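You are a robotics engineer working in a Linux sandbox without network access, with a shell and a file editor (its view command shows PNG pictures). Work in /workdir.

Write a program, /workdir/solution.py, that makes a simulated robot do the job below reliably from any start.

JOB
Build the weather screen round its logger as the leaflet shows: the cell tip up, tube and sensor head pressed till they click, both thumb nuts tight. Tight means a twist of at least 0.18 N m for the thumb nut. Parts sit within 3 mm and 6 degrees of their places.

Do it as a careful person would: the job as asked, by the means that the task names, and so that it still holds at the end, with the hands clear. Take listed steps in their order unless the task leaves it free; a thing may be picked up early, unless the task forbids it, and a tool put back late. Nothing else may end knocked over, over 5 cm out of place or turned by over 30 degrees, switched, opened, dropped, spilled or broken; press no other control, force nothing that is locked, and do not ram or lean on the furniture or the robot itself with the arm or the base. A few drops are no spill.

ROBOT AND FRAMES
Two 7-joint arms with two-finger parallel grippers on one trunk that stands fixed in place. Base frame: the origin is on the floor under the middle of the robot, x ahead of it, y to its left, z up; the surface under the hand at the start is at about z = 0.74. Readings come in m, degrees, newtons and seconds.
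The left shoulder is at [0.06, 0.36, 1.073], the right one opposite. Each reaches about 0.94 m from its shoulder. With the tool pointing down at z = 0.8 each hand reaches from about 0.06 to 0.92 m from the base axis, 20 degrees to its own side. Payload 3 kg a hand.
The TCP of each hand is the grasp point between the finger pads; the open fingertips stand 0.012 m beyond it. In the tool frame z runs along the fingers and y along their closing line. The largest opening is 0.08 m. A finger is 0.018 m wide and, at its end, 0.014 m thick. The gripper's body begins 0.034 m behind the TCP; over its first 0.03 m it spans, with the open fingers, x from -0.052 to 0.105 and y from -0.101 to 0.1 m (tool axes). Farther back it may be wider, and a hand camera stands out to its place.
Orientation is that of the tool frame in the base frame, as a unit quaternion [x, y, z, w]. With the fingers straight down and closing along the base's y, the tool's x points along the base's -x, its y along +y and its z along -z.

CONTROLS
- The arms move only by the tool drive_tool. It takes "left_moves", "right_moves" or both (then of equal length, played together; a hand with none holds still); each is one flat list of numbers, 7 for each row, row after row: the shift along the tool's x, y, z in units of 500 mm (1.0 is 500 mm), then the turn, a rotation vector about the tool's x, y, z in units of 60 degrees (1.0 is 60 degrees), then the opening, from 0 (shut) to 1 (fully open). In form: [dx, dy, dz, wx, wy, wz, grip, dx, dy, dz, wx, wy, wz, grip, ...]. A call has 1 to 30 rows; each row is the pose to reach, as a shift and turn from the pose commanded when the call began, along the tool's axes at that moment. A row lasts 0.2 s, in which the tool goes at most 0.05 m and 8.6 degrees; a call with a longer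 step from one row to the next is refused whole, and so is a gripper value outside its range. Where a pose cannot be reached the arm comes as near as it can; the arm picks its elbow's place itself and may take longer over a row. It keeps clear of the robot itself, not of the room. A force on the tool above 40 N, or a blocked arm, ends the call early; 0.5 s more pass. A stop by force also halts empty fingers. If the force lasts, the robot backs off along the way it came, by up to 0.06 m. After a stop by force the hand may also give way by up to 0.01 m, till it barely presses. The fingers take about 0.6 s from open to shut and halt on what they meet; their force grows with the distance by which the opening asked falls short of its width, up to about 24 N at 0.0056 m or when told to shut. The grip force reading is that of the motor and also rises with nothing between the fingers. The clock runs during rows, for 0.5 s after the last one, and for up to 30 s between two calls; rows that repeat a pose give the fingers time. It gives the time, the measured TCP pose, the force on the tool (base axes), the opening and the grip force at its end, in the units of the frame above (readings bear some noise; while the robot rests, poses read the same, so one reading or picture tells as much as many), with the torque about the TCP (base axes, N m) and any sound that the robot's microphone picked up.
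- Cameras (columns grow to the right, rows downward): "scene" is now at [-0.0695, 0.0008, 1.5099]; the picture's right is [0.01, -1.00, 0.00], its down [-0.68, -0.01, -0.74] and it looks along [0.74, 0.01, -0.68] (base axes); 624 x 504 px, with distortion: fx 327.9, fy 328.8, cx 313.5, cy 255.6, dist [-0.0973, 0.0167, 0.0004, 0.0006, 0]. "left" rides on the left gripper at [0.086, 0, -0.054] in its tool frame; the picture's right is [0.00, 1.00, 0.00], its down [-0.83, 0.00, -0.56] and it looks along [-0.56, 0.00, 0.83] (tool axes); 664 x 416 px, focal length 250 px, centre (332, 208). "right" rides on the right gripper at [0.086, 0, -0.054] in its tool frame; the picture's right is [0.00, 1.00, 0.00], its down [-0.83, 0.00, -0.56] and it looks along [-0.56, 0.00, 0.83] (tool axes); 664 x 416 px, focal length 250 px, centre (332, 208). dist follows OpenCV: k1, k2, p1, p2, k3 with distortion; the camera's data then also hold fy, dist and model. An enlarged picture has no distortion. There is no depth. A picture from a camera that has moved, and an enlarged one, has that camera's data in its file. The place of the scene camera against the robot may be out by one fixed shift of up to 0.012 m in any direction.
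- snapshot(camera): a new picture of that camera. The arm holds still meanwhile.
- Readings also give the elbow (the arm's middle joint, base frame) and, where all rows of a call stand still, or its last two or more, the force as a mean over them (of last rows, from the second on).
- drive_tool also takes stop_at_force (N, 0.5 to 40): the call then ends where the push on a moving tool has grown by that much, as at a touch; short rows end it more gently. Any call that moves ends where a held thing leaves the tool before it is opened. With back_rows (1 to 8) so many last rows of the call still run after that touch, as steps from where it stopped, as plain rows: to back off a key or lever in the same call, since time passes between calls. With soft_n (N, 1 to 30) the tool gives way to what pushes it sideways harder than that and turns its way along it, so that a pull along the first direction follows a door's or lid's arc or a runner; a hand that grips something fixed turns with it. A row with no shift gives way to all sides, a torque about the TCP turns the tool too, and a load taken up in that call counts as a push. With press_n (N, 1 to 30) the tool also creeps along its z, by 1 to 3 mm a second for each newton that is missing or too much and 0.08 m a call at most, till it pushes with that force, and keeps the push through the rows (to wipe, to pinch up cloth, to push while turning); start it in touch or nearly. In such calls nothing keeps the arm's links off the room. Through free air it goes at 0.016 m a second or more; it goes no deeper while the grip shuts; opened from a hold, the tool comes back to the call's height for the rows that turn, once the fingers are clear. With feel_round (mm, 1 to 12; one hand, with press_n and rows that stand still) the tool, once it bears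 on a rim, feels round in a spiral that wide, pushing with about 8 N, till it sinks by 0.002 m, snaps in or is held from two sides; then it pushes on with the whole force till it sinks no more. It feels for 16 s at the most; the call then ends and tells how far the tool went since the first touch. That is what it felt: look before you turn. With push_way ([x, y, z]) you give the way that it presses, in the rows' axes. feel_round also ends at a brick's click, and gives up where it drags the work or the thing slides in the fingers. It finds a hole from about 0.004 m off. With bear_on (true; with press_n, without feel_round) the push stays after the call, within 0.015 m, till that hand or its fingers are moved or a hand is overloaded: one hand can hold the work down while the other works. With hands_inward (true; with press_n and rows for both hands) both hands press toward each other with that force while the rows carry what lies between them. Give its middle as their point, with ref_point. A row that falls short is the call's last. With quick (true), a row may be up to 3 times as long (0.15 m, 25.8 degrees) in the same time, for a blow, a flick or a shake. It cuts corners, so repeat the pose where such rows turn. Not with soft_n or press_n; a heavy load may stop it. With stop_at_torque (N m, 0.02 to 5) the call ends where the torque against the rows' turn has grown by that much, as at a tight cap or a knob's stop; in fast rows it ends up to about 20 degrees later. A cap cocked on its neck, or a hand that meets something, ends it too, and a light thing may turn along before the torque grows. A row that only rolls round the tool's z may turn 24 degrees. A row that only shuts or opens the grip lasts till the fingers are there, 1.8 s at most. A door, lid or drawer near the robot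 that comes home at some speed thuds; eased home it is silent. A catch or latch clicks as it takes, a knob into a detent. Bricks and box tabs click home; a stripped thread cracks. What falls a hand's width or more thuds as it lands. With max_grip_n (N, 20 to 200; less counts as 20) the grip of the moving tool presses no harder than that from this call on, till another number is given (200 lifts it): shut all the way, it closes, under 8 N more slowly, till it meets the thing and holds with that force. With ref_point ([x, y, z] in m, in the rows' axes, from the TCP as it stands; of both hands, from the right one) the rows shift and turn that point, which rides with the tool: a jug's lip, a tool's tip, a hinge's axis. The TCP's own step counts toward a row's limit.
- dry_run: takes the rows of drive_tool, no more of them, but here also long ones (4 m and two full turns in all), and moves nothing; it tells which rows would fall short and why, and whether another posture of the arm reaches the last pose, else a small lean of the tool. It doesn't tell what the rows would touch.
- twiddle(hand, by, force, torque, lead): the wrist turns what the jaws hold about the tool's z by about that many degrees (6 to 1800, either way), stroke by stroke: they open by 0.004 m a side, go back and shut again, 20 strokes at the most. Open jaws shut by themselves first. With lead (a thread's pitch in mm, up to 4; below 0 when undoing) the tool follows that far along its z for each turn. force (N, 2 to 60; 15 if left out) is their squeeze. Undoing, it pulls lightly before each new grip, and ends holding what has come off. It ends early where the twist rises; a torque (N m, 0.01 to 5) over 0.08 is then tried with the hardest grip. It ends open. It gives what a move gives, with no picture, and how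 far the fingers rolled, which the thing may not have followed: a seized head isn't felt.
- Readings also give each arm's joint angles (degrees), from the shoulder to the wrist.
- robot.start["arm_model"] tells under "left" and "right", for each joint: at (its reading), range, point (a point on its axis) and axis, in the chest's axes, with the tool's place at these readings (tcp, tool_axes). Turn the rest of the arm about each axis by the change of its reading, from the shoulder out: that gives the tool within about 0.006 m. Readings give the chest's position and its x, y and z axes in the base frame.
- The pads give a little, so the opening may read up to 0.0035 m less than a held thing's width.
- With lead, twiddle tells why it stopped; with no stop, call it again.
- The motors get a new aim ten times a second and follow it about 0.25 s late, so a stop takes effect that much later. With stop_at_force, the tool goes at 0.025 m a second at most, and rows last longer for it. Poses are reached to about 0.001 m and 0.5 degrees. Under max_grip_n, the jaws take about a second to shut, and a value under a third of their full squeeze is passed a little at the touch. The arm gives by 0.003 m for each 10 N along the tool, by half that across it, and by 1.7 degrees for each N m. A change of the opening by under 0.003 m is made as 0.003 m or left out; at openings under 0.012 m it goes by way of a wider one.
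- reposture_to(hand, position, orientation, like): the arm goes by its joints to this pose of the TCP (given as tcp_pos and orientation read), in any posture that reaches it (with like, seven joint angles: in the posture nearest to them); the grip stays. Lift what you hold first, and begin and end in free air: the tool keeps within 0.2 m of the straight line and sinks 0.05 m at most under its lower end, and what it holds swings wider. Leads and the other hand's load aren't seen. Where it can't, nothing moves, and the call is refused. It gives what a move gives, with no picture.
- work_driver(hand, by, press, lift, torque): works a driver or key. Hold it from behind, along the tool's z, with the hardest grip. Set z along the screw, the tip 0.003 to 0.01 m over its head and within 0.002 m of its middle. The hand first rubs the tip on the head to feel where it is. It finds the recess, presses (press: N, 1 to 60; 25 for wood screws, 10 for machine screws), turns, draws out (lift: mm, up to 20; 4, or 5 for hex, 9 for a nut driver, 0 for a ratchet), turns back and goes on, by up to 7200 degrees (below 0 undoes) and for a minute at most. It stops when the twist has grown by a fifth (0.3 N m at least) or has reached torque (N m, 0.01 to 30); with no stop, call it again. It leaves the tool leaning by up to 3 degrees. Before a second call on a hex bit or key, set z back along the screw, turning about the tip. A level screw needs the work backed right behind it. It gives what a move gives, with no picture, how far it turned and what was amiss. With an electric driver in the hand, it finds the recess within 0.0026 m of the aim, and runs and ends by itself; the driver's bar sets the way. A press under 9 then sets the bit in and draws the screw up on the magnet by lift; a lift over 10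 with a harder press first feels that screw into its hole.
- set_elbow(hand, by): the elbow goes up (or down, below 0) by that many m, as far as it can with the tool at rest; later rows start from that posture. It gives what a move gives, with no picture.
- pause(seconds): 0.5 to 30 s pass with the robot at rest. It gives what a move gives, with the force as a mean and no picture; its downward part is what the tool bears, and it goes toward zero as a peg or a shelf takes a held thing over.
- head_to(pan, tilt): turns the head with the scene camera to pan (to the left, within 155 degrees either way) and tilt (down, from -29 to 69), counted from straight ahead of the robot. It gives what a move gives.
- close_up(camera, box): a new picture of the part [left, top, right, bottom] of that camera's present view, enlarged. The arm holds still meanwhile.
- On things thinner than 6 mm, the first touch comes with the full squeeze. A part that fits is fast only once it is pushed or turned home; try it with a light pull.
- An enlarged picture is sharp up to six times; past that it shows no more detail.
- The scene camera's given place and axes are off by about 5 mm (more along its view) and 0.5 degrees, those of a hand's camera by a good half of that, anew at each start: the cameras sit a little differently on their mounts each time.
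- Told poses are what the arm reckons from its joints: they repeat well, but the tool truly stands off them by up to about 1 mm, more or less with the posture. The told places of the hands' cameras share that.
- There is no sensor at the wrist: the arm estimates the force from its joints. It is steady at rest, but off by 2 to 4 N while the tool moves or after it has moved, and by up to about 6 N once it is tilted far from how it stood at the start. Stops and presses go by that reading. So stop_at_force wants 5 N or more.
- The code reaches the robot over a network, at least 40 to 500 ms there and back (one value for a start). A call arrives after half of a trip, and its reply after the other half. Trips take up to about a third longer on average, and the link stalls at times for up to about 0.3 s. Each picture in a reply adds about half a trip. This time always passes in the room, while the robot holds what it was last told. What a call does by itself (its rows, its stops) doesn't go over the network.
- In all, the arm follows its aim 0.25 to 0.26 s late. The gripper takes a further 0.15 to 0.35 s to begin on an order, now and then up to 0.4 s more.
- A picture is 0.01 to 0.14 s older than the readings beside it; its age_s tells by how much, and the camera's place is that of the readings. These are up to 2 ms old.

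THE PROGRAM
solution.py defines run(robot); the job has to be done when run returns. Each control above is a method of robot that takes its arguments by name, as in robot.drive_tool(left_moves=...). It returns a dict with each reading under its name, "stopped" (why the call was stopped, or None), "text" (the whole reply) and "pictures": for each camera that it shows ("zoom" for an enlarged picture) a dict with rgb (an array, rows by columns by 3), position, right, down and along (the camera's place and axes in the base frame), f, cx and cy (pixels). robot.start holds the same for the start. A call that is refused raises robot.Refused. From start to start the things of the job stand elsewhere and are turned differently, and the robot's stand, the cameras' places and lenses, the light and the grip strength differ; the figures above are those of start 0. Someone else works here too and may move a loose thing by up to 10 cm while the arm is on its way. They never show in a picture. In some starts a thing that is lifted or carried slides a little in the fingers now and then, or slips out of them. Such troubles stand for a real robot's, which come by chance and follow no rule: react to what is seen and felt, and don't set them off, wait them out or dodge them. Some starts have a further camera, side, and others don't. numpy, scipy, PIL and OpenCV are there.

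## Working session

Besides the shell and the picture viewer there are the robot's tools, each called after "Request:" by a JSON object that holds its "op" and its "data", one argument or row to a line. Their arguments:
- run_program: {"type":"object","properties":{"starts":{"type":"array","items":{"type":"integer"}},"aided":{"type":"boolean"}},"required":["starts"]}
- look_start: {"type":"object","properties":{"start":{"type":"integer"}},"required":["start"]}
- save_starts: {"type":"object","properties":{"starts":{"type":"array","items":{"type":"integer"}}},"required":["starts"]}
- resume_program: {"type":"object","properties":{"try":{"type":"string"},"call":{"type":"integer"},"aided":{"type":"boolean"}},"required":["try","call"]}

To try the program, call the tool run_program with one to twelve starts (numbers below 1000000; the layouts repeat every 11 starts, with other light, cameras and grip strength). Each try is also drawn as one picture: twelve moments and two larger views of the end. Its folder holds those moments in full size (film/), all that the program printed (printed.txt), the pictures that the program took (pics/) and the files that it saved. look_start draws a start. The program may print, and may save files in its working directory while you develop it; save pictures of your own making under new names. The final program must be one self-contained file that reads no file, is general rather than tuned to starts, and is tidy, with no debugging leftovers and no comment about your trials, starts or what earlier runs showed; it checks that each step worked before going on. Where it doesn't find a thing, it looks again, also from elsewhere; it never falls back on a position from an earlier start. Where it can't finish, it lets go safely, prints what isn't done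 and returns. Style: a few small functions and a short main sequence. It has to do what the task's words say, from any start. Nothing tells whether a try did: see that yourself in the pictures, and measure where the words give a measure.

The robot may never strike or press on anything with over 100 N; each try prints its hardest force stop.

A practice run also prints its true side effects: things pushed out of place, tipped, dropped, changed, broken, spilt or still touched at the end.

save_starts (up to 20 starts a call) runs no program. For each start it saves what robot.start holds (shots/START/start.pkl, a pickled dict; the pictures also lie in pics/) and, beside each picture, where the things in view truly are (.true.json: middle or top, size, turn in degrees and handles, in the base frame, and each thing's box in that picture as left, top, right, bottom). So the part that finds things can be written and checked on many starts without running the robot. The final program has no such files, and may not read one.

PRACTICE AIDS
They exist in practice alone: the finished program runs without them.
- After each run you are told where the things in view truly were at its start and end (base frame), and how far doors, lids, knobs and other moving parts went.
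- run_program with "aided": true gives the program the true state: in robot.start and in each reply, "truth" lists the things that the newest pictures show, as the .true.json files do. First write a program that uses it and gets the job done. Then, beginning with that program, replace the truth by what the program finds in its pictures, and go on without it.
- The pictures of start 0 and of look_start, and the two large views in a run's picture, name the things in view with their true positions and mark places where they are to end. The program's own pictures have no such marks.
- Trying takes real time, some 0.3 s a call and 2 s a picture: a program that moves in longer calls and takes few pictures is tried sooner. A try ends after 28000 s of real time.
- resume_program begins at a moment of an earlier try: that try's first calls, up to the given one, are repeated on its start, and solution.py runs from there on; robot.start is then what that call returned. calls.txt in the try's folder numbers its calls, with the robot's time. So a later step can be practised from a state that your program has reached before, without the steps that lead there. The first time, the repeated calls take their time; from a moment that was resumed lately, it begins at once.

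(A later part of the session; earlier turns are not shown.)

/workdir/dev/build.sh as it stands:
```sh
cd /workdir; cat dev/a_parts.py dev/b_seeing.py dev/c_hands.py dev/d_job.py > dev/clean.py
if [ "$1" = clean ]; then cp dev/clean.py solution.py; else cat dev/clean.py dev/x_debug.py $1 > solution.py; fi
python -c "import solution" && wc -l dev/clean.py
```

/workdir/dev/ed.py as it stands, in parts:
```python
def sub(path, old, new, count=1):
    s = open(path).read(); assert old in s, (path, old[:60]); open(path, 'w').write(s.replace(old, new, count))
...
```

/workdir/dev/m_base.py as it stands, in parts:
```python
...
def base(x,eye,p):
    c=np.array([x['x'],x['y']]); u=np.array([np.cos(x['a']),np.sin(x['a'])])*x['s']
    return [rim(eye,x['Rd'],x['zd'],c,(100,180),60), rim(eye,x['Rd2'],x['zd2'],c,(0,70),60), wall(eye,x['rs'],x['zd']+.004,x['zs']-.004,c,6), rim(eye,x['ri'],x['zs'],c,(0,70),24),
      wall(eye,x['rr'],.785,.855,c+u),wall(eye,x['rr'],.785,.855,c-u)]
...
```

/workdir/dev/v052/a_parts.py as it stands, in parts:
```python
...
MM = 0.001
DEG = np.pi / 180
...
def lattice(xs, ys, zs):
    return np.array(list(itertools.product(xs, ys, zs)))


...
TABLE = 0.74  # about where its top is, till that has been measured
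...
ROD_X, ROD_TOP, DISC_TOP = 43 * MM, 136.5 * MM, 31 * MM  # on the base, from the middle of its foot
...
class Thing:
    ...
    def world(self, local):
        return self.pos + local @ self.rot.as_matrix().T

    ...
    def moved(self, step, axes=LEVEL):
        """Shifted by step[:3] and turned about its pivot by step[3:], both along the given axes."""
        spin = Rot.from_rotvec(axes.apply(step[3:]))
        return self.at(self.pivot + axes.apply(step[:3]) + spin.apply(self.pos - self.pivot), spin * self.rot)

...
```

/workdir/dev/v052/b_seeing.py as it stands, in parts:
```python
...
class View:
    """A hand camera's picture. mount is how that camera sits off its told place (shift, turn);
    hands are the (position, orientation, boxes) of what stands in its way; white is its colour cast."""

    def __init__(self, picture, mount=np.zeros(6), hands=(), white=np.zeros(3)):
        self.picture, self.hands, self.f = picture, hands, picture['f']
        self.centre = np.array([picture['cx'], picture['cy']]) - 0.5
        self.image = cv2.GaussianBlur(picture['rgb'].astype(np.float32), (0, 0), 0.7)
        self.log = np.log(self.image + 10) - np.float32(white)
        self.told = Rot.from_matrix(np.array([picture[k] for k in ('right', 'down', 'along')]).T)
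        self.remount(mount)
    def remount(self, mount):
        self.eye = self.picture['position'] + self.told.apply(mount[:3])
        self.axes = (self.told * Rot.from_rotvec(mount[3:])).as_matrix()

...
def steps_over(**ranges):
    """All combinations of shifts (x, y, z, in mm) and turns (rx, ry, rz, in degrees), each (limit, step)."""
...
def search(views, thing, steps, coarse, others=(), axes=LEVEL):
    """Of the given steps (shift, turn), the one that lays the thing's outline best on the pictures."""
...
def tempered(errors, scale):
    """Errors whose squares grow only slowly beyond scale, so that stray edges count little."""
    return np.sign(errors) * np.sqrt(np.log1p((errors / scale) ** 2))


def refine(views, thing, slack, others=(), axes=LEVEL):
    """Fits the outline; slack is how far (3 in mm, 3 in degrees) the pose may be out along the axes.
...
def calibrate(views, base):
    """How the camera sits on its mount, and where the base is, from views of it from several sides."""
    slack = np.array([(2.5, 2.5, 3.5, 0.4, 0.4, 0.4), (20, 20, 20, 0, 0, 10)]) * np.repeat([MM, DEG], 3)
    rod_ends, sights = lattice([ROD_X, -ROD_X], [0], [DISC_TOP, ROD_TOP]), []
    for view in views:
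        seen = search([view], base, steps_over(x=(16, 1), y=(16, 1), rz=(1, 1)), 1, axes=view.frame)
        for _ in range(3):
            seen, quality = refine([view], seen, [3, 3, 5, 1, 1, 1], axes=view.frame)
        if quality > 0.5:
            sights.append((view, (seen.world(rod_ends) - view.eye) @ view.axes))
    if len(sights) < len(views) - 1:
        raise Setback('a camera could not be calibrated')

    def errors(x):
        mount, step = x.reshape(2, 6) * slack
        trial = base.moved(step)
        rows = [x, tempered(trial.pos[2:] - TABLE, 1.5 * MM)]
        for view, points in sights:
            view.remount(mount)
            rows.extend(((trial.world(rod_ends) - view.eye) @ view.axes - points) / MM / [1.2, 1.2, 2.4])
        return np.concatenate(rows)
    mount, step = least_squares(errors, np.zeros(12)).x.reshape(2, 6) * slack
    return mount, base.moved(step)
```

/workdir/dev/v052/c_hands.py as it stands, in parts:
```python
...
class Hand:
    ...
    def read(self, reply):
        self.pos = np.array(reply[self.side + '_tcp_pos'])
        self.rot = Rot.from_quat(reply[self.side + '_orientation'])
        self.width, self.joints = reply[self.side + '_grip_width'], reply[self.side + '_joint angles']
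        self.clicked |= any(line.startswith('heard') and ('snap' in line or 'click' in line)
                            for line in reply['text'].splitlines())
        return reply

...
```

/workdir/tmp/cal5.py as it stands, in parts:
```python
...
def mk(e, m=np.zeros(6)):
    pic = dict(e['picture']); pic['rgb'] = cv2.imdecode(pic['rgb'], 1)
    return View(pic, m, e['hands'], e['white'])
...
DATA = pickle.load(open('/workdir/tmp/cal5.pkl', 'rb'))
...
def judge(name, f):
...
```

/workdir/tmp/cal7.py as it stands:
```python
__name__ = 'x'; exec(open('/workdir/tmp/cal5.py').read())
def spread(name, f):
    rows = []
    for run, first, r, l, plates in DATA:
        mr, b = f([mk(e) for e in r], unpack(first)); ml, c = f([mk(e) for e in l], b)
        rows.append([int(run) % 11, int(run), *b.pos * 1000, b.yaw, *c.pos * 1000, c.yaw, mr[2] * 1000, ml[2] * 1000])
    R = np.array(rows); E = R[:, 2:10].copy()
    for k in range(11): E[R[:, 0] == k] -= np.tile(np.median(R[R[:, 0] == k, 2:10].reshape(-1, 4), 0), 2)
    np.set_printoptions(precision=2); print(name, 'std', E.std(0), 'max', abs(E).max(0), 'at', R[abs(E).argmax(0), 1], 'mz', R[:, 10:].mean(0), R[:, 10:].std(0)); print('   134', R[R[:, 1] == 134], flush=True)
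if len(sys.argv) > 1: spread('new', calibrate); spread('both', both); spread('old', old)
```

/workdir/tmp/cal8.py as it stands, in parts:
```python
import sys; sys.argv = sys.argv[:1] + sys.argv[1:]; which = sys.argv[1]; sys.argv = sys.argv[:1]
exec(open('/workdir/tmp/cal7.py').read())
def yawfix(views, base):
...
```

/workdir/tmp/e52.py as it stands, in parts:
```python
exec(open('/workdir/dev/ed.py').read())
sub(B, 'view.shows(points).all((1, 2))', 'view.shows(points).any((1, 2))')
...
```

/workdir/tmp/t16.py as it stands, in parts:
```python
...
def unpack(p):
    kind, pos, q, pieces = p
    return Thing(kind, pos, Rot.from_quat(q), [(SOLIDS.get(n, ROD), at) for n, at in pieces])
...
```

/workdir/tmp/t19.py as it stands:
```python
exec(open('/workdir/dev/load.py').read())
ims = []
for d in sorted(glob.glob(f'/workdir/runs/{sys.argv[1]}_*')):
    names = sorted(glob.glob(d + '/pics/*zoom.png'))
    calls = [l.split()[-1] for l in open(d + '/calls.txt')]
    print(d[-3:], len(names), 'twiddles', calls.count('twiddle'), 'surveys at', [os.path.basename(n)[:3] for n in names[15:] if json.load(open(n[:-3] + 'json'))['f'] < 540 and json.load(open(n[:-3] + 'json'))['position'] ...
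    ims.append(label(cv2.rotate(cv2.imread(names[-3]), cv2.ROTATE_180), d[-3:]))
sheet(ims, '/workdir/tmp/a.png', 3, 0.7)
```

```bash
cd /workdir; cat > tmp/cal10.py <<'E'
import sys; which = sys.argv[1:]; sys.argv = sys.argv[:1]
exec(open('/workdir/tmp/cal7.py').read())
ROD_ENDS = lattice([ROD_X, -ROD_X], [0], [DISC_TOP, ROD_TOP])
def rod_ends(view, base, limit):
    seen = search([view], base, steps_over(x=(limit, 1), y=(limit, 1), z=(limit / 2, limit / 2), rz=(1, 1)), 1, axes=view.frame)
    for _ in range(3):
        seen, quality = refine([view], seen, [3, 3, 5, 1, 1, 1], axes=view.frame)
    return (seen.world(ROD_ENDS) - view.eye) @ view.axes, quality
def twopass(views, base, limits=(16, 4)):
    slack, x = np.array([(2.5, 2.5, 3.5, 0.4, 0.4, 0.4), (20, 20, 20, 0, 0, 10)]) * np.repeat([MM, DEG], 3), np.zeros(12)
    def applied(x):
        mount, step = x.reshape(2, 6) * slack
        for view in views:
            view.remount(mount)
        return mount, base.moved(step)
    def errors(x, sights):
        _, trial = applied(x)
        rows = [((trial.world(ROD_ENDS) - view.eye) @ view.axes - points).ravel() / MM / np.tile([1.2, 1.2, 2.4], 4)
                for view, (points, quality) in zip(views, sights) if quality > 0.5]
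        return np.concatenate([x, tempered(trial.pos[2:] - TABLE, 1.5 * MM)] + rows)
    for limit in limits:
        sights = [rod_ends(view, applied(x)[1], limit) for view in views]
        x = least_squares(errors, x, args=(sights,)).x
    Q.append([q for _, q in sights])
    return applied(x)
Q = []
if 'a' in which:
    spread('twopass', twopass); print(np.sort(np.min(Q, 1))[:8]); judge('twopass', twopass)
if 'b' in which:
    f = lambda v, b: twopass(v, b, (16,))
    spread('onepass z', f); print(np.sort(np.min(Q, 1))[:8]); judge('new', calibrate)
E
for w in a b; do (OMP_NUM_THREADS=1 python tmp/cal10.py $w > tmp/cal10_$w.txt 2>&1 &) ; done; sleep 500; cat tmp/cal10_*.txt
```

```text
twopass std [0.44 0.58 0.32 0.11 0.4  0.66 0.34 0.1 ] max [1.17 2.04 0.74 0.27 0.92 1.75 1.37 0.29] at [111.  83.  81.  81.  79. 106. 104.  79.] mz [-2.8  -2.57] [3.47 3.34]
   134 [[  2.   134.   745.11 -22.84 740.34 -97.7  746.42 -23.12 740.3  -98.02  -1.92  -9.8 ]]
[0.66 0.67 0.67 0.68 0.68 0.68 0.68 0.68]
twopass right mean [ 0.63 -0.27  0.05  0.27  0.02 -0.38 -2.66 -1.39  0.09 -0.83] 
          std [0.53 0.1  0.11 0.32 1.52 1.38 3.52 2.23 2.98 1.76] max [1.5  0.29 0.29 0.94]
twopass left mean [ 0.83 -0.15  0.06  0.08  0.07 -0.   -2.57 -2.29 -0.52  1.02] 
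          std [0.5  0.09 0.09 0.4  1.4  1.5  3.34 2.71 2.6  1.94] max [1.19 0.21 0.21 1.27]
onepass z std [0.44 0.58 0.34 0.11 0.39 0.58 0.31 0.1 ] max [1.17 2.05 0.78 0.26 0.92 1.74 1.35 0.29] at [111.  83. 106.  81.  79. 106. 104.  79.] mz [-2.8  -2.65] [3.47 3.26]
   134 [[  2.   134.   745.11 -22.84 740.34 -97.7  746.42 -23.12 740.3  -98.02  -1.92  -9.8 ]]
[0.66 0.67 0.67 0.67 0.68 0.68 0.68 0.68]
new right mean [ 0.62 -0.27  0.05  0.26  0.03 -0.39 -2.65 -1.4   0.1  -0.88] 
          std [0.55 0.1  0.11 0.33 1.52 1.36 3.51 2.24 2.97 1.88] max [1.52 0.29 0.29 0.96]
new left mean [ 0.92 -0.16  0.06  0.14  0.01 -0.02 -2.68 -2.51 -0.52  1.13] 
          std [0.66 0.1  0.1  0.55 1.41 1.5  3.19 2.74 2.64 1.81] max [2.03 0.22 0.25 2.18]
```

```bash
cd /workdir; python - <<'E'
exec(open('/workdir/dev/ed.py').read())
sub(B, "steps_over(x=(16, 1), y=(16, 1), rz=(1, 1)), 1, axes=view.frame)", "steps_over(x=(16, 1), y=(16, 1), z=(14, 7), rz=(1, 1)), 1, axes=view.frame)")
E
cat dev/ed.py; grep -n "z=(14, 7)" dev/b_seeing.py; sh dev/build.sh
cat > tmp/cal11.py <<'E'
import sys; which = sys.argv[1:]; sys.argv = sys.argv[:1]
exec(open('/workdir/tmp/cal7.py').read())
import time
if 'a' in which:
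    t = time.time(); spread('z14', calibrate); print(time.time() - t)
else:
    rng = np.random.default_rng(0); bad = 0
    for run, first, r, l, plates in DATA[::2]:
        mr, b = calibrate([mk(e) for e in r], unpack(first))
        ml, c = calibrate([mk(e) for e in l], b)
        want = np.r_[rng.normal(0, 3, 2), rng.choice([-15, 12]), rng.normal(0, 0.35, 3)] * np.repeat([MM, DEG], 3)
        views = []
        for e in l:
            v = mk(e, ml); told = Rot.from_matrix(v.axes) * Rot.from_rotvec(want[3:]).inv()
            pic = dict(v.picture); pic['position'] = v.eye - told.apply(want[:3]); pic['right'], pic['down'], pic['along'] = told.as_matrix().T
            views.append(View(pic, np.zeros(6), e['hands'], e['white']))
        try:
            m, d = calibrate(views, b); print(run, np.round(want * 1000, 1), np.round((m - want) * 1000, 1), np.round((d.pos - c.pos) * 1000, 1), round(d.yaw - c.yaw, 2), flush=True)
        except Setback as s: print(run, np.round(want * 1000, 1), s, flush=True)
E
for w in a b; do (OMP_NUM_THREADS=1 python tmp/cal11.py $w > tmp/cal11_$w.txt 2>&1 &) ; done; sleep 330; cat tmp/cal11_*.txt
```

```text
def sub(path, old, new, count=1):
    s = open(path).read(); assert old in s, (path, old[:60]); open(path, 'w').write(s.replace(old, new, count))
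def between(path, a, b, new):
    s = open(path).read(); i = s.index(a); j = s.index(b, i) if b else len(s); open(path, 'w').write(s[:i] + new + s[j:])
A, B, C, D, XD = (f'/workdir/dev/{n}.py' for n in ('a_parts', 'b_seeing', 'c_hands', 'd_job', 'x_debug'))
365:        seen = search([view], base, steps_over(x=(16, 1), y=(16, 1), z=(14, 7), rz=(1, 1)), 1, axes=view.frame)
1262 dev/clean.py
z14 std [0.44 0.6  0.32 0.11 0.39 0.63 0.47 0.1 ] max [1.17 2.04 0.74 0.27 0.92 1.74 1.8  0.29] at [111.  83.  81.  81.  79. 106.  92.  79.] mz [-2.8  -2.63] [3.47 3.35]
   134 [[  2.   134.   745.11 -22.84 740.34 -97.7  746.42 -23.12 740.3  -98.02  -1.92  -9.8 ]]
216.5060911178589
79 [  0.4  -0.4 -15.    0.6  -3.3   2.2] [-0.5 -0.5  0.8 -0.3  2.1 -2.1] [ 0.1 -0.1 -0.7] 0.16
81 [  3.9   2.8 -15.   -4.3  -7.7  -3.8] [-1.3 -1.6  0.8 -2.3  4.4  1.1] [ 0.  -0.1 -1.2] 0.12
83 [ 0.1 -7.  12.  -7.6 -4.5 -3.3] [-0.   2.8 -1.8  3.8  0.4  1.5] [0.  0.  2.2] -0.08
85 [ -0.9   1.2 -15.    6.4  -0.8   8.3] [-0.1 -1.3  0.9 -2.5  0.6 -2.9] [ 0.1 -0.  -0.9] 0.16
87 [ -2.    1.1 -15.    0.6  -4.5  -5.6] [-0.  -0.8  0.7 -0.9  0.2  3.1] [ 0.1 -0.  -0.7] -0.13
89 [-1.4  0.7 12.  -6.2 -1.3 -1. ] [ 0.2  0.3 -0.7  0.2 -0.8  1.3] [-0.1  0.1  0.4] -0.09
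91 [  1.6   0.6 -15.   -4.   -0.8   4.8] [-0.1 -0.3  0.7  0.4  0.4 -2.9] [ 0.1 -0.  -0.6] 0.14
104 [  4.5  -3.8 -15.    9.2   8.2   4.8] [-0.1  0.1  0.4 -0.  -0.5  0.4] [ 0.1 -0.3 -0. ] -0.02
105 [  0.8  -0.9 -15.   12.   11.    8. ] [ 0.6 -0.7  0.7 -1.8 -2.3 -1.2] [ 0.  -0.1 -0.3] -0.0
107 [  1.1  -3.6 -15.   -0.    4.   -7.9] [ 0.5  0.1  0.1 -0.2 -2.   2.4] [ 0.  -0.1  0.1] -0.17
109 [ 1.2  1.3 12.  -7.2 -4.  -2.7] [ 0.   0.5 -0.9 -0.   0.1  1.2] [-0.1  0.1  0.8] -0.05
111 [-3.5  5.2 12.  -3.   2.  -1.6] [ 1.  -0.4 -0.5 -1.  -3.1  1.9] [-0.1  0.2  0.1] -0.19
113 [  4.8   4.  -15.  -13.5   0.3   4.2] [-0.6 -0.6  1.   1.   1.8 -2.9] [ 0.  -0.1 -1.2] 0.19
115 [  3.   -1.9 -15.   11.1  -8.1  -4. ] [-1.  -0.7  0.6 -2.   3.1  1.2] [ 0.1 -0.2 -0.4] 0.06
121 [  2.8   0.1 -15.    1.2  -3.9  -2.3] [-0.8 -0.6  0.6 -1.5  2.   0.5] [ 0.  -0.4 -0.3] 0.07
130 [ -3.3  -3.8 -15.    3.9   3.6   7.9] [ 0.6  0.1  0.4  0.7 -1.7 -1.7] [ 0.2  0.1 -0.1] 0.02
132 [-2.3  5.1 12.   9.6 -2.6 -4.5] [ 0.2 -0.8 -0.6 -3.9 -0.6  2.9] [-0.1  0.1  0.5] -0.13
134 [  0.7   3.1 -15.    1.   -3.6  -8.2] [-0.  -0.9  0.5 -1.2  0.1  2.3] [-0.  -0.  -0.7] -0.1
136 [ -4.2   1.5 -15.   -1.   -6.6   5.3] [ 0.2 -0.1  0.6  0.9 -0.3 -1.3] [ 0.1  0.1 -0.5] 0.04
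138 [ -3.8  -2.1  12.    3.8 -13.7   2.4] [-0.3  0.8 -1.  -0.5  2.  -2. ] [0.  0.2 1.2] 0.15
```

```bash
cd /workdir; mkdir -p dev/v053; cp dev/[abcd]_*.py dev/v053/; sh dev/build.sh clean; awk 'length>120' solution.py | wc -l; grep -n "open(\|pickle\|imwrite\|print(" solution.py
```

```text
1262 dev/clean.py
0
1259:        print('The weather screen is built.')
1261:        print(f'Stopped: {trouble}. Not done:', ', '.join(f'{action.__name__} {step.kind}' for action, step in to_do))
```

Request:
{"op": "run_program", "data": {
  "starts": [140,141,142,143,144,145,146,147,148,149,150,151]
}}

```text
start 140: the program ran to its end; ended at 1223 s after 486 calls; force stops 0; side effects: none; picture: runs/053_start140/film.png
truly, at the start (base frame, m): screen base middle [0.743, -0.029, 0.808], turned -89.0 degrees; louvre ring middle [0.645, 0.143, 0.752], turned -78.0 degrees; louvre ring middle [0.689, 0.347, 0.752], turned -91.0 degrees; louvre ring middle [0.839, 0.16, 0.752], turned -90.0 degrees; louvre ring middle [0.912, 0.32, 0.752], turned -80.0 degrees; screen roof middle [0.818, -0.226, 0.759], turned -60.0 degrees; spacer middle [0.627, -0.169, 0.757], turned -91.0 degrees; spacer middle [0.626, -0.219, 0.757], turned -91.0 degrees; spacer middle [0.626, -0.269, 0.757], turned -91.0 degrees; spacer middle [0.626, -0.319, 0.757], turned -91.0 degrees; spacer middle [0.625, -0.369, 0.757], turned -91.0 degrees; spacer middle [0.677, -0.17, 0.757], turned -91.0 degrees; spacer middle [0.676, -0.22, 0.757], turned -91.0 degrees; spacer middle [0.676, -0.27, 0.757], turned -91.0 degrees; spacer middle [0.676, -0.32, 0.757], turned -91.0 degrees; spacer middle [0.675, -0.37, 0.757], turned -91.0 degrees
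truly, at the end (base frame, m): screen base middle [0.743, -0.029, 0.808], turned -89.0 degrees; louvre ring middle [0.743, -0.029, 0.787], turned -89.0 degrees; louvre ring middle [0.743, -0.029, 0.824], turned -89.0 degrees; louvre ring middle [0.743, -0.029, 0.805], turned -89.0 degrees; louvre ring middle [0.743, -0.029, 0.842], turned -89.0 degrees; screen roof middle [0.743, -0.028, 0.868], turned -89.0 degrees; spacer middle [0.743, -0.071, 0.779], turned -89.0 degrees; spacer middle [0.743, -0.072, 0.797], turned -90.0 degrees; spacer middle [0.743, -0.072, 0.816], turned -89.0 degrees; spacer middle [0.744, -0.071, 0.834], turned -86.0 degrees; spacer middle [0.742, 0.014, 0.779], turned -89.0 degrees; spacer middle [0.742, 0.015, 0.797], turned -89.0 degrees; spacer middle [0.742, 0.015, 0.816], turned -90.0 degrees; spacer middle [0.742, 0.015, 0.834], turned -90.0 degrees; spacer middle [0.742, 0.015, 0.853], turned -90.0 degrees; logger cell middle [0.743, -0.029, 0.863], turned -103.0 degrees
The weather screen is built.

start 141: the program ran to its end; ended at 1164 s after 482 calls; force stops 0; side effects: none; picture: runs/053_start141/film.png
truly, at the start (base frame, m): screen base middle [0.754, -0.026, 0.808], turned -102.0 degrees; louvre ring middle [0.671, 0.172, 0.752], turned -92.0 degrees; louvre ring middle [0.656, 0.35, 0.752], turned -105.0 degrees; louvre ring middle [0.839, 0.171, 0.752], turned -69.0 degrees; louvre ring middle [0.85, 0.378, 0.752], turned -101.0 degrees; screen roof middle [0.913, -0.172, 0.759], turned -89.0 degrees; spacer middle [0.646, -0.201, 0.757], turned -100.0 degrees; spacer middle [0.638, -0.25, 0.757], turned -100.0 degrees; spacer middle [0.629, -0.299, 0.757], turned -100.0 degrees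; spacer middle [0.621, -0.349, 0.757], turned -100.0 degrees; spacer middle [0.613, -0.398, 0.757], turned -100.0 degrees; spacer middle [0.695, -0.209, 0.757], turned -100.0 degrees; spacer middle [0.687, -0.258, 0.757], turned -100.0 degrees; spacer middle [0.679, -0.308, 0.757], turned -100.0 degrees; spacer middle [0.67, -0.357, 0.757], turned -100.0 degrees; spacer middle [0.662, -0.406, 0.757], turned -100.0 degrees
truly, at the end (base frame, m): screen base middle [0.754, -0.026, 0.808], turned -102.0 degrees; louvre ring middle [0.754, -0.025, 0.787], turned -102.0 degrees; louvre ring middle [0.754, -0.026, 0.824], turned -102.0 degrees; louvre ring middle [0.754, -0.026, 0.805], turned -101.0 degrees; louvre ring middle [0.754, -0.026, 0.842], turned -102.0 degrees; screen roof middle [0.754, -0.025, 0.868], turned -102.0 degrees; spacer middle [0.745, -0.068, 0.779], turned -102.0 degrees; spacer middle [0.745, -0.067, 0.797], turned -103.0 degrees; spacer middle [0.745, -0.068, 0.816], turned -103.0 degrees; spacer middle [0.745, -0.067, 0.834], turned -111.0 degrees; spacer middle [0.745, -0.067, 0.853], turned -113.0 degrees; spacer middle [0.763, 0.017, 0.779], turned -110.0 degrees; spacer middle [0.762, 0.016, 0.797], turned -111.0 degrees; spacer middle [0.762, 0.017, 0.816], turned -110.0 degrees; spacer middle [0.762, 0.016, 0.834], turned -129.0 degrees; spacer middle [0.763, 0.016, 0.853], turned -113.0 degrees
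The weather screen is built.

start 142: the program ran to its end; ended at 1118 s after 495 calls; force stops 0; side effects: none; picture: runs/053_start142/film.png
truly, at the start (base frame, m): screen base middle [0.742, -0.019, 0.808], turned -92.0 degrees; louvre ring middle [0.647, 0.152, 0.752], turned -85.0 degrees; louvre ring middle [0.668, 0.37, 0.752], turned -120.0 degrees; louvre ring middle [0.828, 0.156, 0.752], turned -74.0 degrees; louvre ring middle [0.855, 0.376, 0.752], turned -91.0 degrees; screen roof middle [0.88, -0.247, 0.759], turned -100.0 degrees; spacer middle [0.658, -0.186, 0.757], turned -98.0 degrees; spacer middle [0.651, -0.235, 0.757], turned -98.0 degrees; spacer middle [0.644, -0.285, 0.757], turned -98.0 degrees; spacer middle [0.637, -0.334, 0.757], turned -98.0 degrees; spacer middle [0.63, -0.384, 0.757], turned -98.0 degrees; spacer middle [0.707, -0.193, 0.757], turned -98.0 degrees; spacer middle [0.7, -0.242, 0.757], turned -98.0 degrees; spacer middle [0.693, -0.292, 0.757], turned -98.0 degrees; spacer middle [0.686, -0.341, 0.757], turned -98.0 degrees; spacer middle [0.679, -0.391, 0.757], turned -98.0 degrees
truly, at the end (base frame, m): screen base middle [0.742, -0.019, 0.808], turned -92.0 degrees; louvre ring middle [0.743, -0.019, 0.805], turned -92.0 degrees; louvre ring middle [0.742, -0.019, 0.824], turned -92.0 degrees; louvre ring middle [0.742, -0.02, 0.787], turned -92.0 degrees; louvre ring middle [0.743, -0.019, 0.842], turned -92.0 degrees; screen roof middle [0.742, -0.018, 0.868], turned -92.0 degrees; spacer middle [0.741, -0.062, 0.779], turned -100.0 degrees; spacer middle [0.741, -0.062, 0.797], turned -129.0 degrees; spacer middle [0.741, -0.062, 0.816], turned -99.0 degrees; spacer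 middle [0.741, -0.062, 0.834], turned -99.0 degrees; spacer middle [0.743, 0.024, 0.779], turned -98.0 degrees; spacer middle [0.744, 0.024, 0.797], turned -99.0 degrees; spacer middle [0.744, 0.023, 0.816], turned -101.0 degrees; spacer middle [0.744, 0.024, 0.834], turned -100.0 degrees; logger cell middle [0.742, -0.019, 0.863], turned -92.0 degrees; logger tube middle [0.742, -0.019, 0.818], turned -92.0 degrees
The weather screen is built.

start 143: the program ran to its end; ended at 1145 s after 501 calls; force stops 0; side effects: none; picture: runs/053_start143/film.png
truly, at the start (base frame, m): screen base middle [0.764, -0.023, 0.808], turned -74.0 degrees; louvre ring middle [0.648, 0.175, 0.752], turned -85.0 degrees; louvre ring middle [0.671, 0.38, 0.752], turned -109.0 degrees; louvre ring middle [0.82, 0.162, 0.752], turned -72.0 degrees; louvre ring middle [0.86, 0.354, 0.752], turned -105.0 degrees; screen roof middle [0.806, -0.226, 0.759], turned -79.0 degrees; spacer middle [0.603, -0.176, 0.757], turned -87.0 degrees; spacer middle [0.606, -0.226, 0.757], turned -87.0 degrees; spacer middle [0.61, -0.276, 0.757], turned -87.0 degrees; spacer middle [0.613, -0.326, 0.757], turned -87.0 degrees; spacer middle [0.616, -0.375, 0.757], turned -87.0 degrees; spacer middle [0.653, -0.173, 0.757], turned -87.0 degrees; spacer middle [0.656, -0.223, 0.757], turned -87.0 degrees; spacer middle [0.659, -0.273, 0.757], turned -87.0 degrees; spacer middle [0.662, -0.323, 0.757], turned -87.0 degrees; spacer middle [0.665, -0.372, 0.757], turned -87.0 degrees
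truly, at the end (base frame, m): screen base middle [0.764, -0.023, 0.808], turned -75.0 degrees; louvre ring middle [0.764, -0.023, 0.787], turned -75.0 degrees; louvre ring middle [0.764, -0.023, 0.842], turned -74.0 degrees; louvre ring middle [0.764, -0.022, 0.805], turned -75.0 degrees; louvre ring middle [0.764, -0.023, 0.824], turned -75.0 degrees; screen roof middle [0.764, -0.022, 0.868], turned -75.0 degrees; spacer middle [0.775, -0.064, 0.779], turned -70.0 degrees; spacer middle [0.776, -0.064, 0.797], turned -71.0 degrees; spacer middle [0.775, -0.064, 0.816], turned -74.0 degrees; spacer middle [0.775, -0.064, 0.834], turned -68.0 degrees; spacer middle [0.775, -0.064, 0.853], turned -73.0 degrees; spacer middle [0.752, 0.018, 0.779], turned -72.0 degrees; spacer middle [0.753, 0.018, 0.797], turned -72.0 degrees; spacer middle [0.752, 0.019, 0.816], turned -73.0 degrees; spacer middle [0.753, 0.018, 0.834], turned -72.0 degrees; spacer middle [0.753, 0.019, 0.853], turned -72.0 degrees
The weather screen is built.

start 144: the program ran to its end; ended at 1135 s after 496 calls; force stops 0; side effects: none; picture: runs/053_start144/film.png
truly, at the start (base frame, m): screen base middle [0.779, -0.007, 0.808], turned -94.0 degrees; louvre ring middle [0.675, 0.17, 0.752], turned -82.0 degrees; louvre ring middle [0.659, 0.364, 0.752], turned -94.0 degrees; louvre ring middle [0.866, 0.174, 0.752], turned -73.0 degrees; louvre ring middle [0.826, 0.351, 0.752], turned -78.0 degrees; screen roof middle [0.807, -0.198, 0.759], turned -79.0 degrees; spacer middle [0.634, -0.134, 0.757], turned -94.0 degrees; spacer middle [0.63, -0.184, 0.757], turned -94.0 degrees; spacer middle [0.626, -0.234, 0.757], turned -94.0 degrees; spacer middle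 [0.622, -0.283, 0.757], turned -94.0 degrees; spacer middle [0.618, -0.333, 0.757], turned -94.0 degrees; spacer middle [0.683, -0.138, 0.757], turned -94.0 degrees; spacer middle [0.68, -0.188, 0.757], turned -94.0 degrees; spacer middle [0.676, -0.237, 0.757], turned -94.0 degrees; spacer middle [0.672, -0.287, 0.757], turned -94.0 degrees; spacer middle [0.668, -0.337, 0.757], turned -94.0 degrees
truly, at the end (base frame, m): screen base middle [0.778, -0.006, 0.808], turned -94.0 degrees; louvre ring middle [0.778, -0.007, 0.805], turned -94.0 degrees; louvre ring middle [0.778, -0.007, 0.842], turned -95.0 degrees; louvre ring middle [0.779, -0.007, 0.787], turned -94.0 degrees; louvre ring middle [0.779, -0.007, 0.824], turned -94.0 degrees; screen roof middle [0.779, -0.006, 0.868], turned -94.0 degrees; spacer middle [0.775, -0.049, 0.779], turned -96.0 degrees; spacer middle [0.775, -0.049, 0.797], turned -97.0 degrees; spacer middle [0.775, -0.049, 0.816], turned -96.0 degrees; spacer middle [0.775, -0.049, 0.834], turned -98.0 degrees; spacer middle [0.775, -0.049, 0.853], turned -97.0 degrees; spacer middle [0.781, 0.036, 0.779], turned -97.0 degrees; spacer middle [0.781, 0.037, 0.797], turned -96.0 degrees; spacer middle [0.781, 0.036, 0.816], turned -98.0 degrees; spacer middle [0.781, 0.036, 0.834], turned -97.0 degrees; spacer middle [0.782, 0.037, 0.853], turned -98.0 degrees
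The weather screen is built.

start 145: the program ran to its end; ended at 1060 s after 482 calls; force stops 0; side effects: none; picture: runs/053_start145/film.png
truly, at the start (base frame, m): screen base middle [0.745, -0.024, 0.808], turned -98.0 degrees; louvre ring middle [0.665, 0.161, 0.752], turned -89.0 degrees; louvre ring middle [0.677, 0.346, 0.752], turned -97.0 degrees; louvre ring middle [0.896, 0.171, 0.752], turned -69.0 degrees; louvre ring middle [0.854, 0.384, 0.752], turned -101.0 degrees; screen roof middle [0.85, -0.205, 0.759], turned -106.0 degrees; spacer middle [0.603, -0.189, 0.757], turned -89.0 degrees; spacer middle [0.604, -0.239, 0.757], turned -89.0 degrees; spacer middle [0.605, -0.289, 0.757], turned -89.0 degrees; spacer middle [0.606, -0.339, 0.757], turned -89.0 degrees; spacer middle [0.607, -0.389, 0.757], turned -89.0 degrees; spacer middle [0.653, -0.188, 0.757], turned -89.0 degrees; spacer middle [0.654, -0.238, 0.757], turned -89.0 degrees; spacer middle [0.655, -0.288, 0.757], turned -89.0 degrees; spacer middle [0.656, -0.338, 0.757], turned -89.0 degrees; spacer middle [0.657, -0.388, 0.757], turned -89.0 degrees
truly, at the end (base frame, m): screen base middle [0.745, -0.024, 0.808], turned -98.0 degrees; louvre ring middle [0.745, -0.024, 0.787], turned -99.0 degrees; louvre ring middle [0.745, -0.024, 0.824], turned -98.0 degrees; louvre ring middle [0.745, -0.023, 0.805], turned -98.0 degrees; louvre ring middle [0.744, -0.024, 0.842], turned -98.0 degrees; screen roof middle [0.745, -0.023, 0.868], turned -99.0 degrees; spacer middle [0.739, -0.066, 0.779], turned -97.0 degrees; spacer middle [0.751, 0.019, 0.779], turned -98.0 degrees; spacer middle [0.752, 0.019, 0.797], turned -98.0 degrees; logger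 cell middle [0.745, -0.023, 0.863], turned -91.0 degrees; logger tube middle [0.745, -0.024, 0.818], turned -94.0 degrees; thumb nut middle [0.751, 0.019, 0.882], turned -138.0 degrees; thumb nut middle [0.739, -0.066, 0.882], turned -129.0 degrees; spacer board middle [0.63, -0.287, 0.747], turned -89.0 degrees; logger board middle [0.837, -0.379, 0.753], turned -83.0 degrees
The weather screen is built.

start 146: the program ran to its end; ended at 1203 s after 513 calls; force stops 0; side effects: none; picture: runs/053_start146/film.png
truly, at the start (base frame, m): screen base middle [0.77, -0.018, 0.808], turned -96.0 degrees; louvre ring middle [0.649, 0.16, 0.752], turned -82.0 degrees; louvre ring middle [0.669, 0.332, 0.752], turned -102.0 degrees; louvre ring middle [0.839, 0.166, 0.752], turned -78.0 degrees; louvre ring middle [0.856, 0.367, 0.752], turned -94.0 degrees; screen roof middle [0.848, -0.204, 0.759], turned -90.0 degrees; spacer middle [0.643, -0.163, 0.757], turned -100.0 degrees; spacer middle [0.634, -0.212, 0.757], turned -100.0 degrees; spacer middle [0.625, -0.262, 0.757], turned -100.0 degrees; spacer middle [0.616, -0.311, 0.757], turned -100.0 degrees; spacer middle [0.607, -0.36, 0.757], turned -100.0 degrees; spacer middle [0.693, -0.172, 0.757], turned -100.0 degrees; spacer middle [0.684, -0.221, 0.757], turned -100.0 degrees; spacer middle [0.675, -0.271, 0.757], turned -100.0 degrees; spacer middle [0.666, -0.32, 0.757], turned -100.0 degrees; spacer middle [0.657, -0.369, 0.757], turned -100.0 degrees
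truly, at the end (base frame, m): screen base middle [0.77, -0.017, 0.808], turned -97.0 degrees; louvre ring middle [0.77, -0.017, 0.805], turned -96.0 degrees; louvre ring middle [0.769, -0.018, 0.824], turned -97.0 degrees; louvre ring middle [0.77, -0.017, 0.787], turned -96.0 degrees; louvre ring middle [0.77, -0.018, 0.842], turned -97.0 degrees; screen roof middle [0.77, -0.017, 0.868], turned -97.0 degrees; spacer middle [0.765, -0.06, 0.779], turned -107.0 degrees; spacer middle [0.765, -0.06, 0.797], turned -104.0 degrees; spacer middle [0.765, -0.06, 0.816], turned -107.0 degrees; spacer middle [0.765, -0.06, 0.834], turned -106.0 degrees; spacer middle [0.765, -0.059, 0.853], turned -107.0 degrees; spacer middle [0.774, 0.025, 0.779], turned -106.0 degrees; spacer middle [0.775, 0.026, 0.797], turned -107.0 degrees; spacer middle [0.774, 0.025, 0.816], turned -107.0 degrees; spacer middle [0.774, 0.026, 0.834], turned -107.0 degrees; spacer middle [0.774, 0.026, 0.853], turned -107.0 degrees
The weather screen is built.

start 147: the program ran to its end; ended at 1337 s after 732 calls; force stops 0; side effects: none; picture: runs/053_start147/film.png
truly, at the start (base frame, m): screen base middle [0.744, -0.013, 0.808], turned -79.0 degrees; louvre ring middle [0.648, 0.179, 0.752], turned -88.0 degrees; louvre ring middle [0.669, 0.364, 0.752], turned -122.0 degrees; louvre ring middle [0.835, 0.158, 0.752], turned -89.0 degrees; louvre ring middle [0.878, 0.33, 0.752], turned -103.0 degrees; screen roof middle [0.846, -0.205, 0.759], turned -105.0 degrees; spacer middle [0.625, -0.188, 0.757], turned -85.0 degrees; spacer middle [0.629, -0.238, 0.757], turned -85.0 degrees; spacer middle [0.634, -0.288, 0.757], turned -85.0 degrees; spacer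 middle [0.638, -0.338, 0.757], turned -85.0 degrees; spacer middle [0.643, -0.387, 0.757], turned -85.0 degrees; spacer middle [0.675, -0.184, 0.757], turned -85.0 degrees; spacer middle [0.679, -0.234, 0.757], turned -85.0 degrees; spacer middle [0.684, -0.283, 0.757], turned -85.0 degrees; spacer middle [0.688, -0.333, 0.757], turned -85.0 degrees; spacer middle [0.693, -0.383, 0.757], turned -85.0 degrees
truly, at the end (base frame, m): screen base middle [0.744, -0.012, 0.808], turned -79.0 degrees; louvre ring middle [0.744, -0.012, 0.805], turned -79.0 degrees; louvre ring middle [0.744, -0.013, 0.841], turned -79.0 degrees; louvre ring middle [0.744, -0.012, 0.787], turned -79.0 degrees; louvre ring middle [0.744, -0.013, 0.823], turned -79.0 degrees; screen roof middle [0.744, -0.013, 0.867], turned -80.0 degrees; spacer middle [0.752, -0.055, 0.779], turned -76.0 degrees; spacer middle [0.752, -0.054, 0.797], turned -78.0 degrees; spacer middle [0.752, -0.054, 0.816], turned -78.0 degrees; spacer middle [0.752, -0.055, 0.834], turned -78.0 degrees; spacer middle [0.752, -0.054, 0.852], turned -76.0 degrees; spacer middle [0.736, 0.03, 0.779], turned -78.0 degrees; spacer middle [0.736, 0.03, 0.797], turned -80.0 degrees; spacer middle [0.736, 0.029, 0.816], turned -76.0 degrees; spacer middle [0.735, 0.029, 0.834], turned -75.0 degrees; spacer middle [0.736, 0.03, 0.852], turned -83.0 degrees
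Stopped: no nut was found within reach. Not done: fit nut, tighten nut, tighten nut

start 148: the program ran to its end; ended at 1099 s after 499 calls; force stops 0; side effects: none; picture: runs/053_start148/film.png
truly, at the start (base frame, m): screen base middle [0.746, -0.008, 0.808], turned -89.0 degrees; louvre ring middle [0.658, 0.168, 0.752], turned -76.0 degrees; louvre ring middle [0.673, 0.34, 0.752], turned -93.0 degrees; louvre ring middle [0.84, 0.164, 0.752], turned -75.0 degrees; louvre ring middle [0.868, 0.375, 0.752], turned -79.0 degrees; screen roof middle [0.791, -0.255, 0.759], turned -90.0 degrees; spacer middle [0.617, -0.209, 0.757], turned -91.0 degrees; spacer middle [0.616, -0.259, 0.757], turned -91.0 degrees; spacer middle [0.615, -0.309, 0.757], turned -91.0 degrees; spacer middle [0.614, -0.359, 0.757], turned -91.0 degrees; spacer middle [0.613, -0.409, 0.757], turned -91.0 degrees; spacer middle [0.667, -0.21, 0.757], turned -91.0 degrees; spacer middle [0.666, -0.26, 0.757], turned -91.0 degrees; spacer middle [0.665, -0.31, 0.757], turned -91.0 degrees; spacer middle [0.664, -0.36, 0.757], turned -91.0 degrees; spacer middle [0.663, -0.41, 0.757], turned -91.0 degrees
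truly, at the end (base frame, m): screen base middle [0.745, -0.008, 0.808], turned -89.0 degrees; louvre ring middle [0.746, -0.008, 0.787], turned -89.0 degrees; louvre ring middle [0.746, -0.008, 0.824], turned -90.0 degrees; louvre ring middle [0.746, -0.008, 0.805], turned -89.0 degrees; louvre ring middle [0.746, -0.008, 0.842], turned -90.0 degrees; screen roof middle [0.745, -0.007, 0.868], turned -90.0 degrees; spacer middle [0.746, -0.051, 0.779], turned -88.0 degrees; spacer middle [0.746, -0.051, 0.797], turned -90.0 degrees; spacer middle [0.746, -0.051, 0.816], turned -90.0 degrees; spacer middle [0.746, -0.052, 0.834], turned -91.0 degrees; spacer middle [0.745, 0.035, 0.779], turned -91.0 degrees; spacer middle [0.745, 0.035, 0.797], turned -90.0 degrees; spacer middle [0.745, 0.035, 0.816], turned -90.0 degrees; spacer middle [0.745, 0.035, 0.834], turned -86.0 degrees; logger cell middle [0.746, -0.008, 0.863], turned -87.0 degrees; logger tube middle [0.745, -0.008, 0.818], turned -87.0 degrees
The weather screen is built.

start 149: the program ran to its end; ended at 1215 s after 490 calls; force stops 0; side effects: none; picture: runs/053_start149/film.png
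truly, at the start (base frame, m): screen base middle [0.788, -0.02, 0.808], turned -79.0 degrees; louvre ring middle [0.667, 0.161, 0.752], turned -81.0 degrees; louvre ring middle [0.666, 0.337, 0.752], turned -98.0 degrees; louvre ring middle [0.845, 0.17, 0.752], turned -70.0 degrees; louvre ring middle [0.826, 0.366, 0.752], turned -83.0 degrees; screen roof middle [0.808, -0.203, 0.759], turned -77.0 degrees; spacer middle [0.607, -0.129, 0.757], turned -88.0 degrees; spacer middle [0.609, -0.179, 0.757], turned -88.0 degrees; spacer middle [0.611, -0.229, 0.757], turned -88.0 degrees; spacer middle [0.613, -0.279, 0.757], turned -88.0 degrees; spacer middle [0.615, -0.329, 0.757], turned -88.0 degrees; spacer middle [0.657, -0.127, 0.757], turned -88.0 degrees; spacer middle [0.659, -0.177, 0.757], turned -88.0 degrees; spacer middle [0.661, -0.227, 0.757], turned -88.0 degrees; spacer middle [0.663, -0.277, 0.757], turned -88.0 degrees; spacer middle [0.665, -0.327, 0.757], turned -88.0 degrees
truly, at the end (base frame, m): screen base middle [0.789, -0.019, 0.808], turned -80.0 degrees; louvre ring middle [0.789, -0.019, 0.805], turned -80.0 degrees; louvre ring middle [0.789, -0.019, 0.824], turned -80.0 degrees; louvre ring middle [0.789, -0.018, 0.787], turned -80.0 degrees; louvre ring middle [0.789, -0.019, 0.842], turned -80.0 degrees; screen roof middle [0.789, -0.018, 0.868], turned -80.0 degrees; spacer middle [0.781, 0.024, 0.797], turned -79.0 degrees; spacer middle [0.796, -0.061, 0.797], turned -78.0 degrees; spacer middle [0.797, -0.061, 0.816], turned -77.0 degrees; spacer middle [0.796, -0.061, 0.834], turned -78.0 degrees; spacer middle [0.796, -0.061, 0.853], turned -78.0 degrees; spacer middle [0.781, 0.024, 0.779], turned -78.0 degrees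; spacer middle [0.796, -0.061, 0.779], turned -79.0 degrees; spacer middle [0.782, 0.024, 0.816], turned -81.0 degrees; spacer middle [0.782, 0.023, 0.834], turned -77.0 degrees; spacer middle [0.782, 0.024, 0.853], turned -95.0 degrees
The weather screen is built.

start 150: the program ran to its end; ended at 1167 s after 508 calls; force stops 0; side effects: none; picture: runs/053_start150/film.png
truly, at the start (base frame, m): screen base middle [0.746, -0.009, 0.808], turned -84.0 degrees; louvre ring middle [0.675, 0.17, 0.752], turned -82.0 degrees; louvre ring middle [0.688, 0.368, 0.752], turned -90.0 degrees; louvre ring middle [0.845, 0.17, 0.752], turned -70.0 degrees; louvre ring middle [0.851, 0.389, 0.752], turned -76.0 degrees; screen roof middle [0.859, -0.219, 0.759], turned -81.0 degrees; spacer middle [0.656, -0.149, 0.757], turned -97.0 degrees; spacer middle [0.651, -0.199, 0.757], turned -97.0 degrees; spacer middle [0.645, -0.249, 0.757], turned -97.0 degrees; spacer middle [0.639, -0.298, 0.757], turned -97.0 degrees; spacer middle [0.634, -0.348, 0.757], turned -97.0 degrees; spacer middle [0.706, -0.155, 0.757], turned -97.0 degrees; spacer middle [0.7, -0.205, 0.757], turned -97.0 degrees; spacer middle [0.695, -0.254, 0.757], turned -97.0 degrees; spacer middle [0.689, -0.304, 0.757], turned -97.0 degrees; spacer middle [0.683, -0.354, 0.757], turned -97.0 degrees
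truly, at the end (base frame, m): screen base middle [0.745, -0.009, 0.808], turned -84.0 degrees; louvre ring middle [0.746, -0.009, 0.787], turned -83.0 degrees; louvre ring middle [0.745, -0.008, 0.824], turned -83.0 degrees; louvre ring middle [0.746, -0.009, 0.805], turned -84.0 degrees; louvre ring middle [0.746, -0.009, 0.842], turned -84.0 degrees; screen roof middle [0.745, -0.008, 0.868], turned -85.0 degrees; spacer middle [0.75, -0.051, 0.779], turned -86.0 degrees; spacer middle [0.75, -0.051, 0.797], turned -88.0 degrees; spacer middle [0.75, -0.052, 0.816], turned -88.0 degrees; spacer middle [0.741, 0.034, 0.779], turned -99.0 degrees; spacer middle [0.741, 0.034, 0.797], turned -88.0 degrees; spacer middle [0.741, 0.034, 0.816], turned -89.0 degrees; spacer middle [0.741, 0.034, 0.834], turned -89.0 degrees; logger cell middle [0.745, -0.009, 0.863], turned -96.0 degrees; logger tube middle [0.745, -0.009, 0.818], turned -95.0 degrees; thumb nut middle [0.741, 0.034, 0.882], turned -145.0 degrees
The weather screen is built.

start 151: the program ran to its end; ended at 1091 s after 495 calls; force stops 0; side effects: none; picture: runs/053_start151/film.png
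truly, at the start (base frame, m): screen base middle [0.743, -0.029, 0.808], turned -89.0 degrees; louvre ring middle [0.645, 0.143, 0.752], turned -78.0 degrees; louvre ring middle [0.689, 0.346, 0.752], turned -91.0 degrees; louvre ring middle [0.84, 0.16, 0.752], turned -90.0 degrees; louvre ring middle [0.912, 0.319, 0.752], turned -80.0 degrees; screen roof middle [0.818, -0.226, 0.759], turned -60.0 degrees; spacer middle [0.627, -0.169, 0.757], turned -91.0 degrees; spacer middle [0.626, -0.219, 0.757], turned -91.0 degrees; spacer middle [0.626, -0.269, 0.757], turned -91.0 degrees; spacer middle [0.625, -0.319, 0.757], turned -91.0 degrees; spacer middle [0.625, -0.369, 0.757], turned -91.0 degrees; spacer middle [0.677, -0.17, 0.757], turned -91.0 degrees; spacer middle [0.676, -0.22, 0.757], turned -91.0 degrees; spacer middle [0.676, -0.27, 0.757], turned -91.0 degrees; spacer middle [0.675, -0.32, 0.757], turned -91.0 degrees; spacer middle [0.675, -0.37, 0.757], turned -91.0 degrees
truly, at the end (base frame, m): screen base middle [0.743, -0.029, 0.808], turned -89.0 degrees; louvre ring middle [0.743, -0.028, 0.787], turned -89.0 degrees; louvre ring middle [0.743, -0.029, 0.824], turned -90.0 degrees; louvre ring middle [0.743, -0.028, 0.805], turned -89.0 degrees; louvre ring middle [0.743, -0.029, 0.842], turned -90.0 degrees; screen roof middle [0.743, -0.028, 0.868], turned -90.0 degrees; spacer middle [0.743, -0.072, 0.779], turned -88.0 degrees; spacer middle [0.743, -0.071, 0.797], turned -90.0 degrees; spacer middle [0.743, -0.072, 0.816], turned -90.0 degrees; spacer middle [0.744, -0.072, 0.834], turned -90.0 degrees; spacer middle [0.742, 0.014, 0.779], turned -91.0 degrees; spacer middle [0.743, 0.014, 0.797], turned -90.0 degrees; spacer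 middle [0.743, 0.014, 0.816], turned -94.0 degrees; spacer middle [0.743, 0.014, 0.834], turned -90.0 degrees; spacer middle [0.742, 0.014, 0.853], turned -90.0 degrees; logger cell middle [0.743, -0.029, 0.863], turned -104.0 degrees
The weather screen is built.
```

```bash
cd /workdir; python tmp/t19.py 053; ls runs/053_start147; ls runs/053_start147/pics | wc -l; cut -c1-150 runs/053_start147/calls.txt | sed -n '440,520p'
```

```text
140 113 twiddles 10 surveys at []
141 113 twiddles 10 surveys at []
142 119 twiddles 10 surveys at []
143 117 twiddles 10 surveys at ['120']
144 119 twiddles 10 surveys at []
145 113 twiddles 10 surveys at []
146 122 twiddles 10 surveys at ['319', '322', '325', '328']
147 206 twiddles 0 surveys at ['463', '466', '469', '471', '500', '503', '506', '510', '513', '516', '519', '522', '525', '528', '532', '535', '538', '541', '550', '552', '555', '557', '562', '565', '568', '572', '575', '578', '581', '584', '587', '590', '593', '597', '600', '603', '611', '613', '618', '620', '625', '628', '631', '634', '637', '640', '644', '647', '650', '653', '656', '659', '662', '665', '674', '676', '679', '681', '686', '689', '692', '696', '699', '703', '706', '709', '712', '715', '718', '721', '725', '728', '736', '738', '742', '744', '749', '752', '756', '759', '762', '765', '768', '771', '774', '777', '780', '783', '787', '790']
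148 117 twiddles 10 surveys at []
149 117 twiddles 10 surveys at []
150 119 twiddles 10 surveys at []
151 119 twiddles 10 surveys at []
calls.txt
film
film.png
pics
printed.txt
solution.py
420
440 698.8 s close_up
441 700.7 s drive_tool
442 700.8 s close_up
443 700.9 s close_up
444 702.8 s drive_tool
445 705.0 s drive_tool
446 706.0 s drive_tool
447 707.2 s drive_tool
448 708.5 s drive_tool
449 708.6 s close_up
450 710.5 s drive_tool
451 713.3 s drive_tool
452 713.4 s close_up
453 718.6 s drive_tool
454 721.0 s drive_tool
455 721.1 s close_up
456 725.2 s drive_tool
457 727.7 s drive_tool
458 727.8 s close_up
459 733.0 s drive_tool
460 735.5 s drive_tool
461 735.6 s close_up
462 740.0 s drive_tool
463 742.1 s drive_tool
464 742.2 s close_up
465 746.0 s drive_tool
466 748.1 s drive_tool
467 748.2 s close_up
468 752.2 s drive_tool
469 754.2 s drive_tool
470 754.3 s close_up
471 758.2 s drive_tool
472 760.2 s drive_tool
473 760.3 s close_up
474 764.2 s drive_tool
475 766.5 s drive_tool
476 766.6 s close_up
477 770.6 s drive_tool
478 772.9 s drive_tool
479 773.0 s close_up
480 777.7 s drive_tool
481 780.5 s drive_tool
482 780.6 s close_up
483 785.1 s drive_tool
484 787.8 s drive_tool
485 787.9 s close_up
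486 792.5 s drive_tool
487 795.4 s drive_tool
488 795.5 s close_up
489 801.6 s drive_tool
490 804.5 s drive_tool
491 804.5 s close_up
492 809.2 s drive_tool
493 811.6 s drive_tool
494 814.0 s drive_tool
495 816.4 s drive_tool
496 816.5 s close_up
497 816.6 s close_up
498 820.8 s drive_tool
499 820.9 s close_up
500 825.4 s drive_tool
501 825.5 s close_up
502 830.3 s drive_tool
503 832.7 s drive_tool
504 832.8 s close_up
505 836.4 s drive_tool
506 836.5 s close_up
507 840.6 s drive_tool
508 840.7 s close_up
509 841.0 s close_up
510 844.0 s drive_tool
511 844.1 s close_up
512 849.1 s drive_tool
513 851.6 s drive_tool
514 851.7 s close_up
515 855.8 s drive_tool
516 858.3 s drive_tool
517 858.4 s close_up
518 863.5 s drive_tool
519 866.0 s drive_tool
520 866.1 s close_up
```

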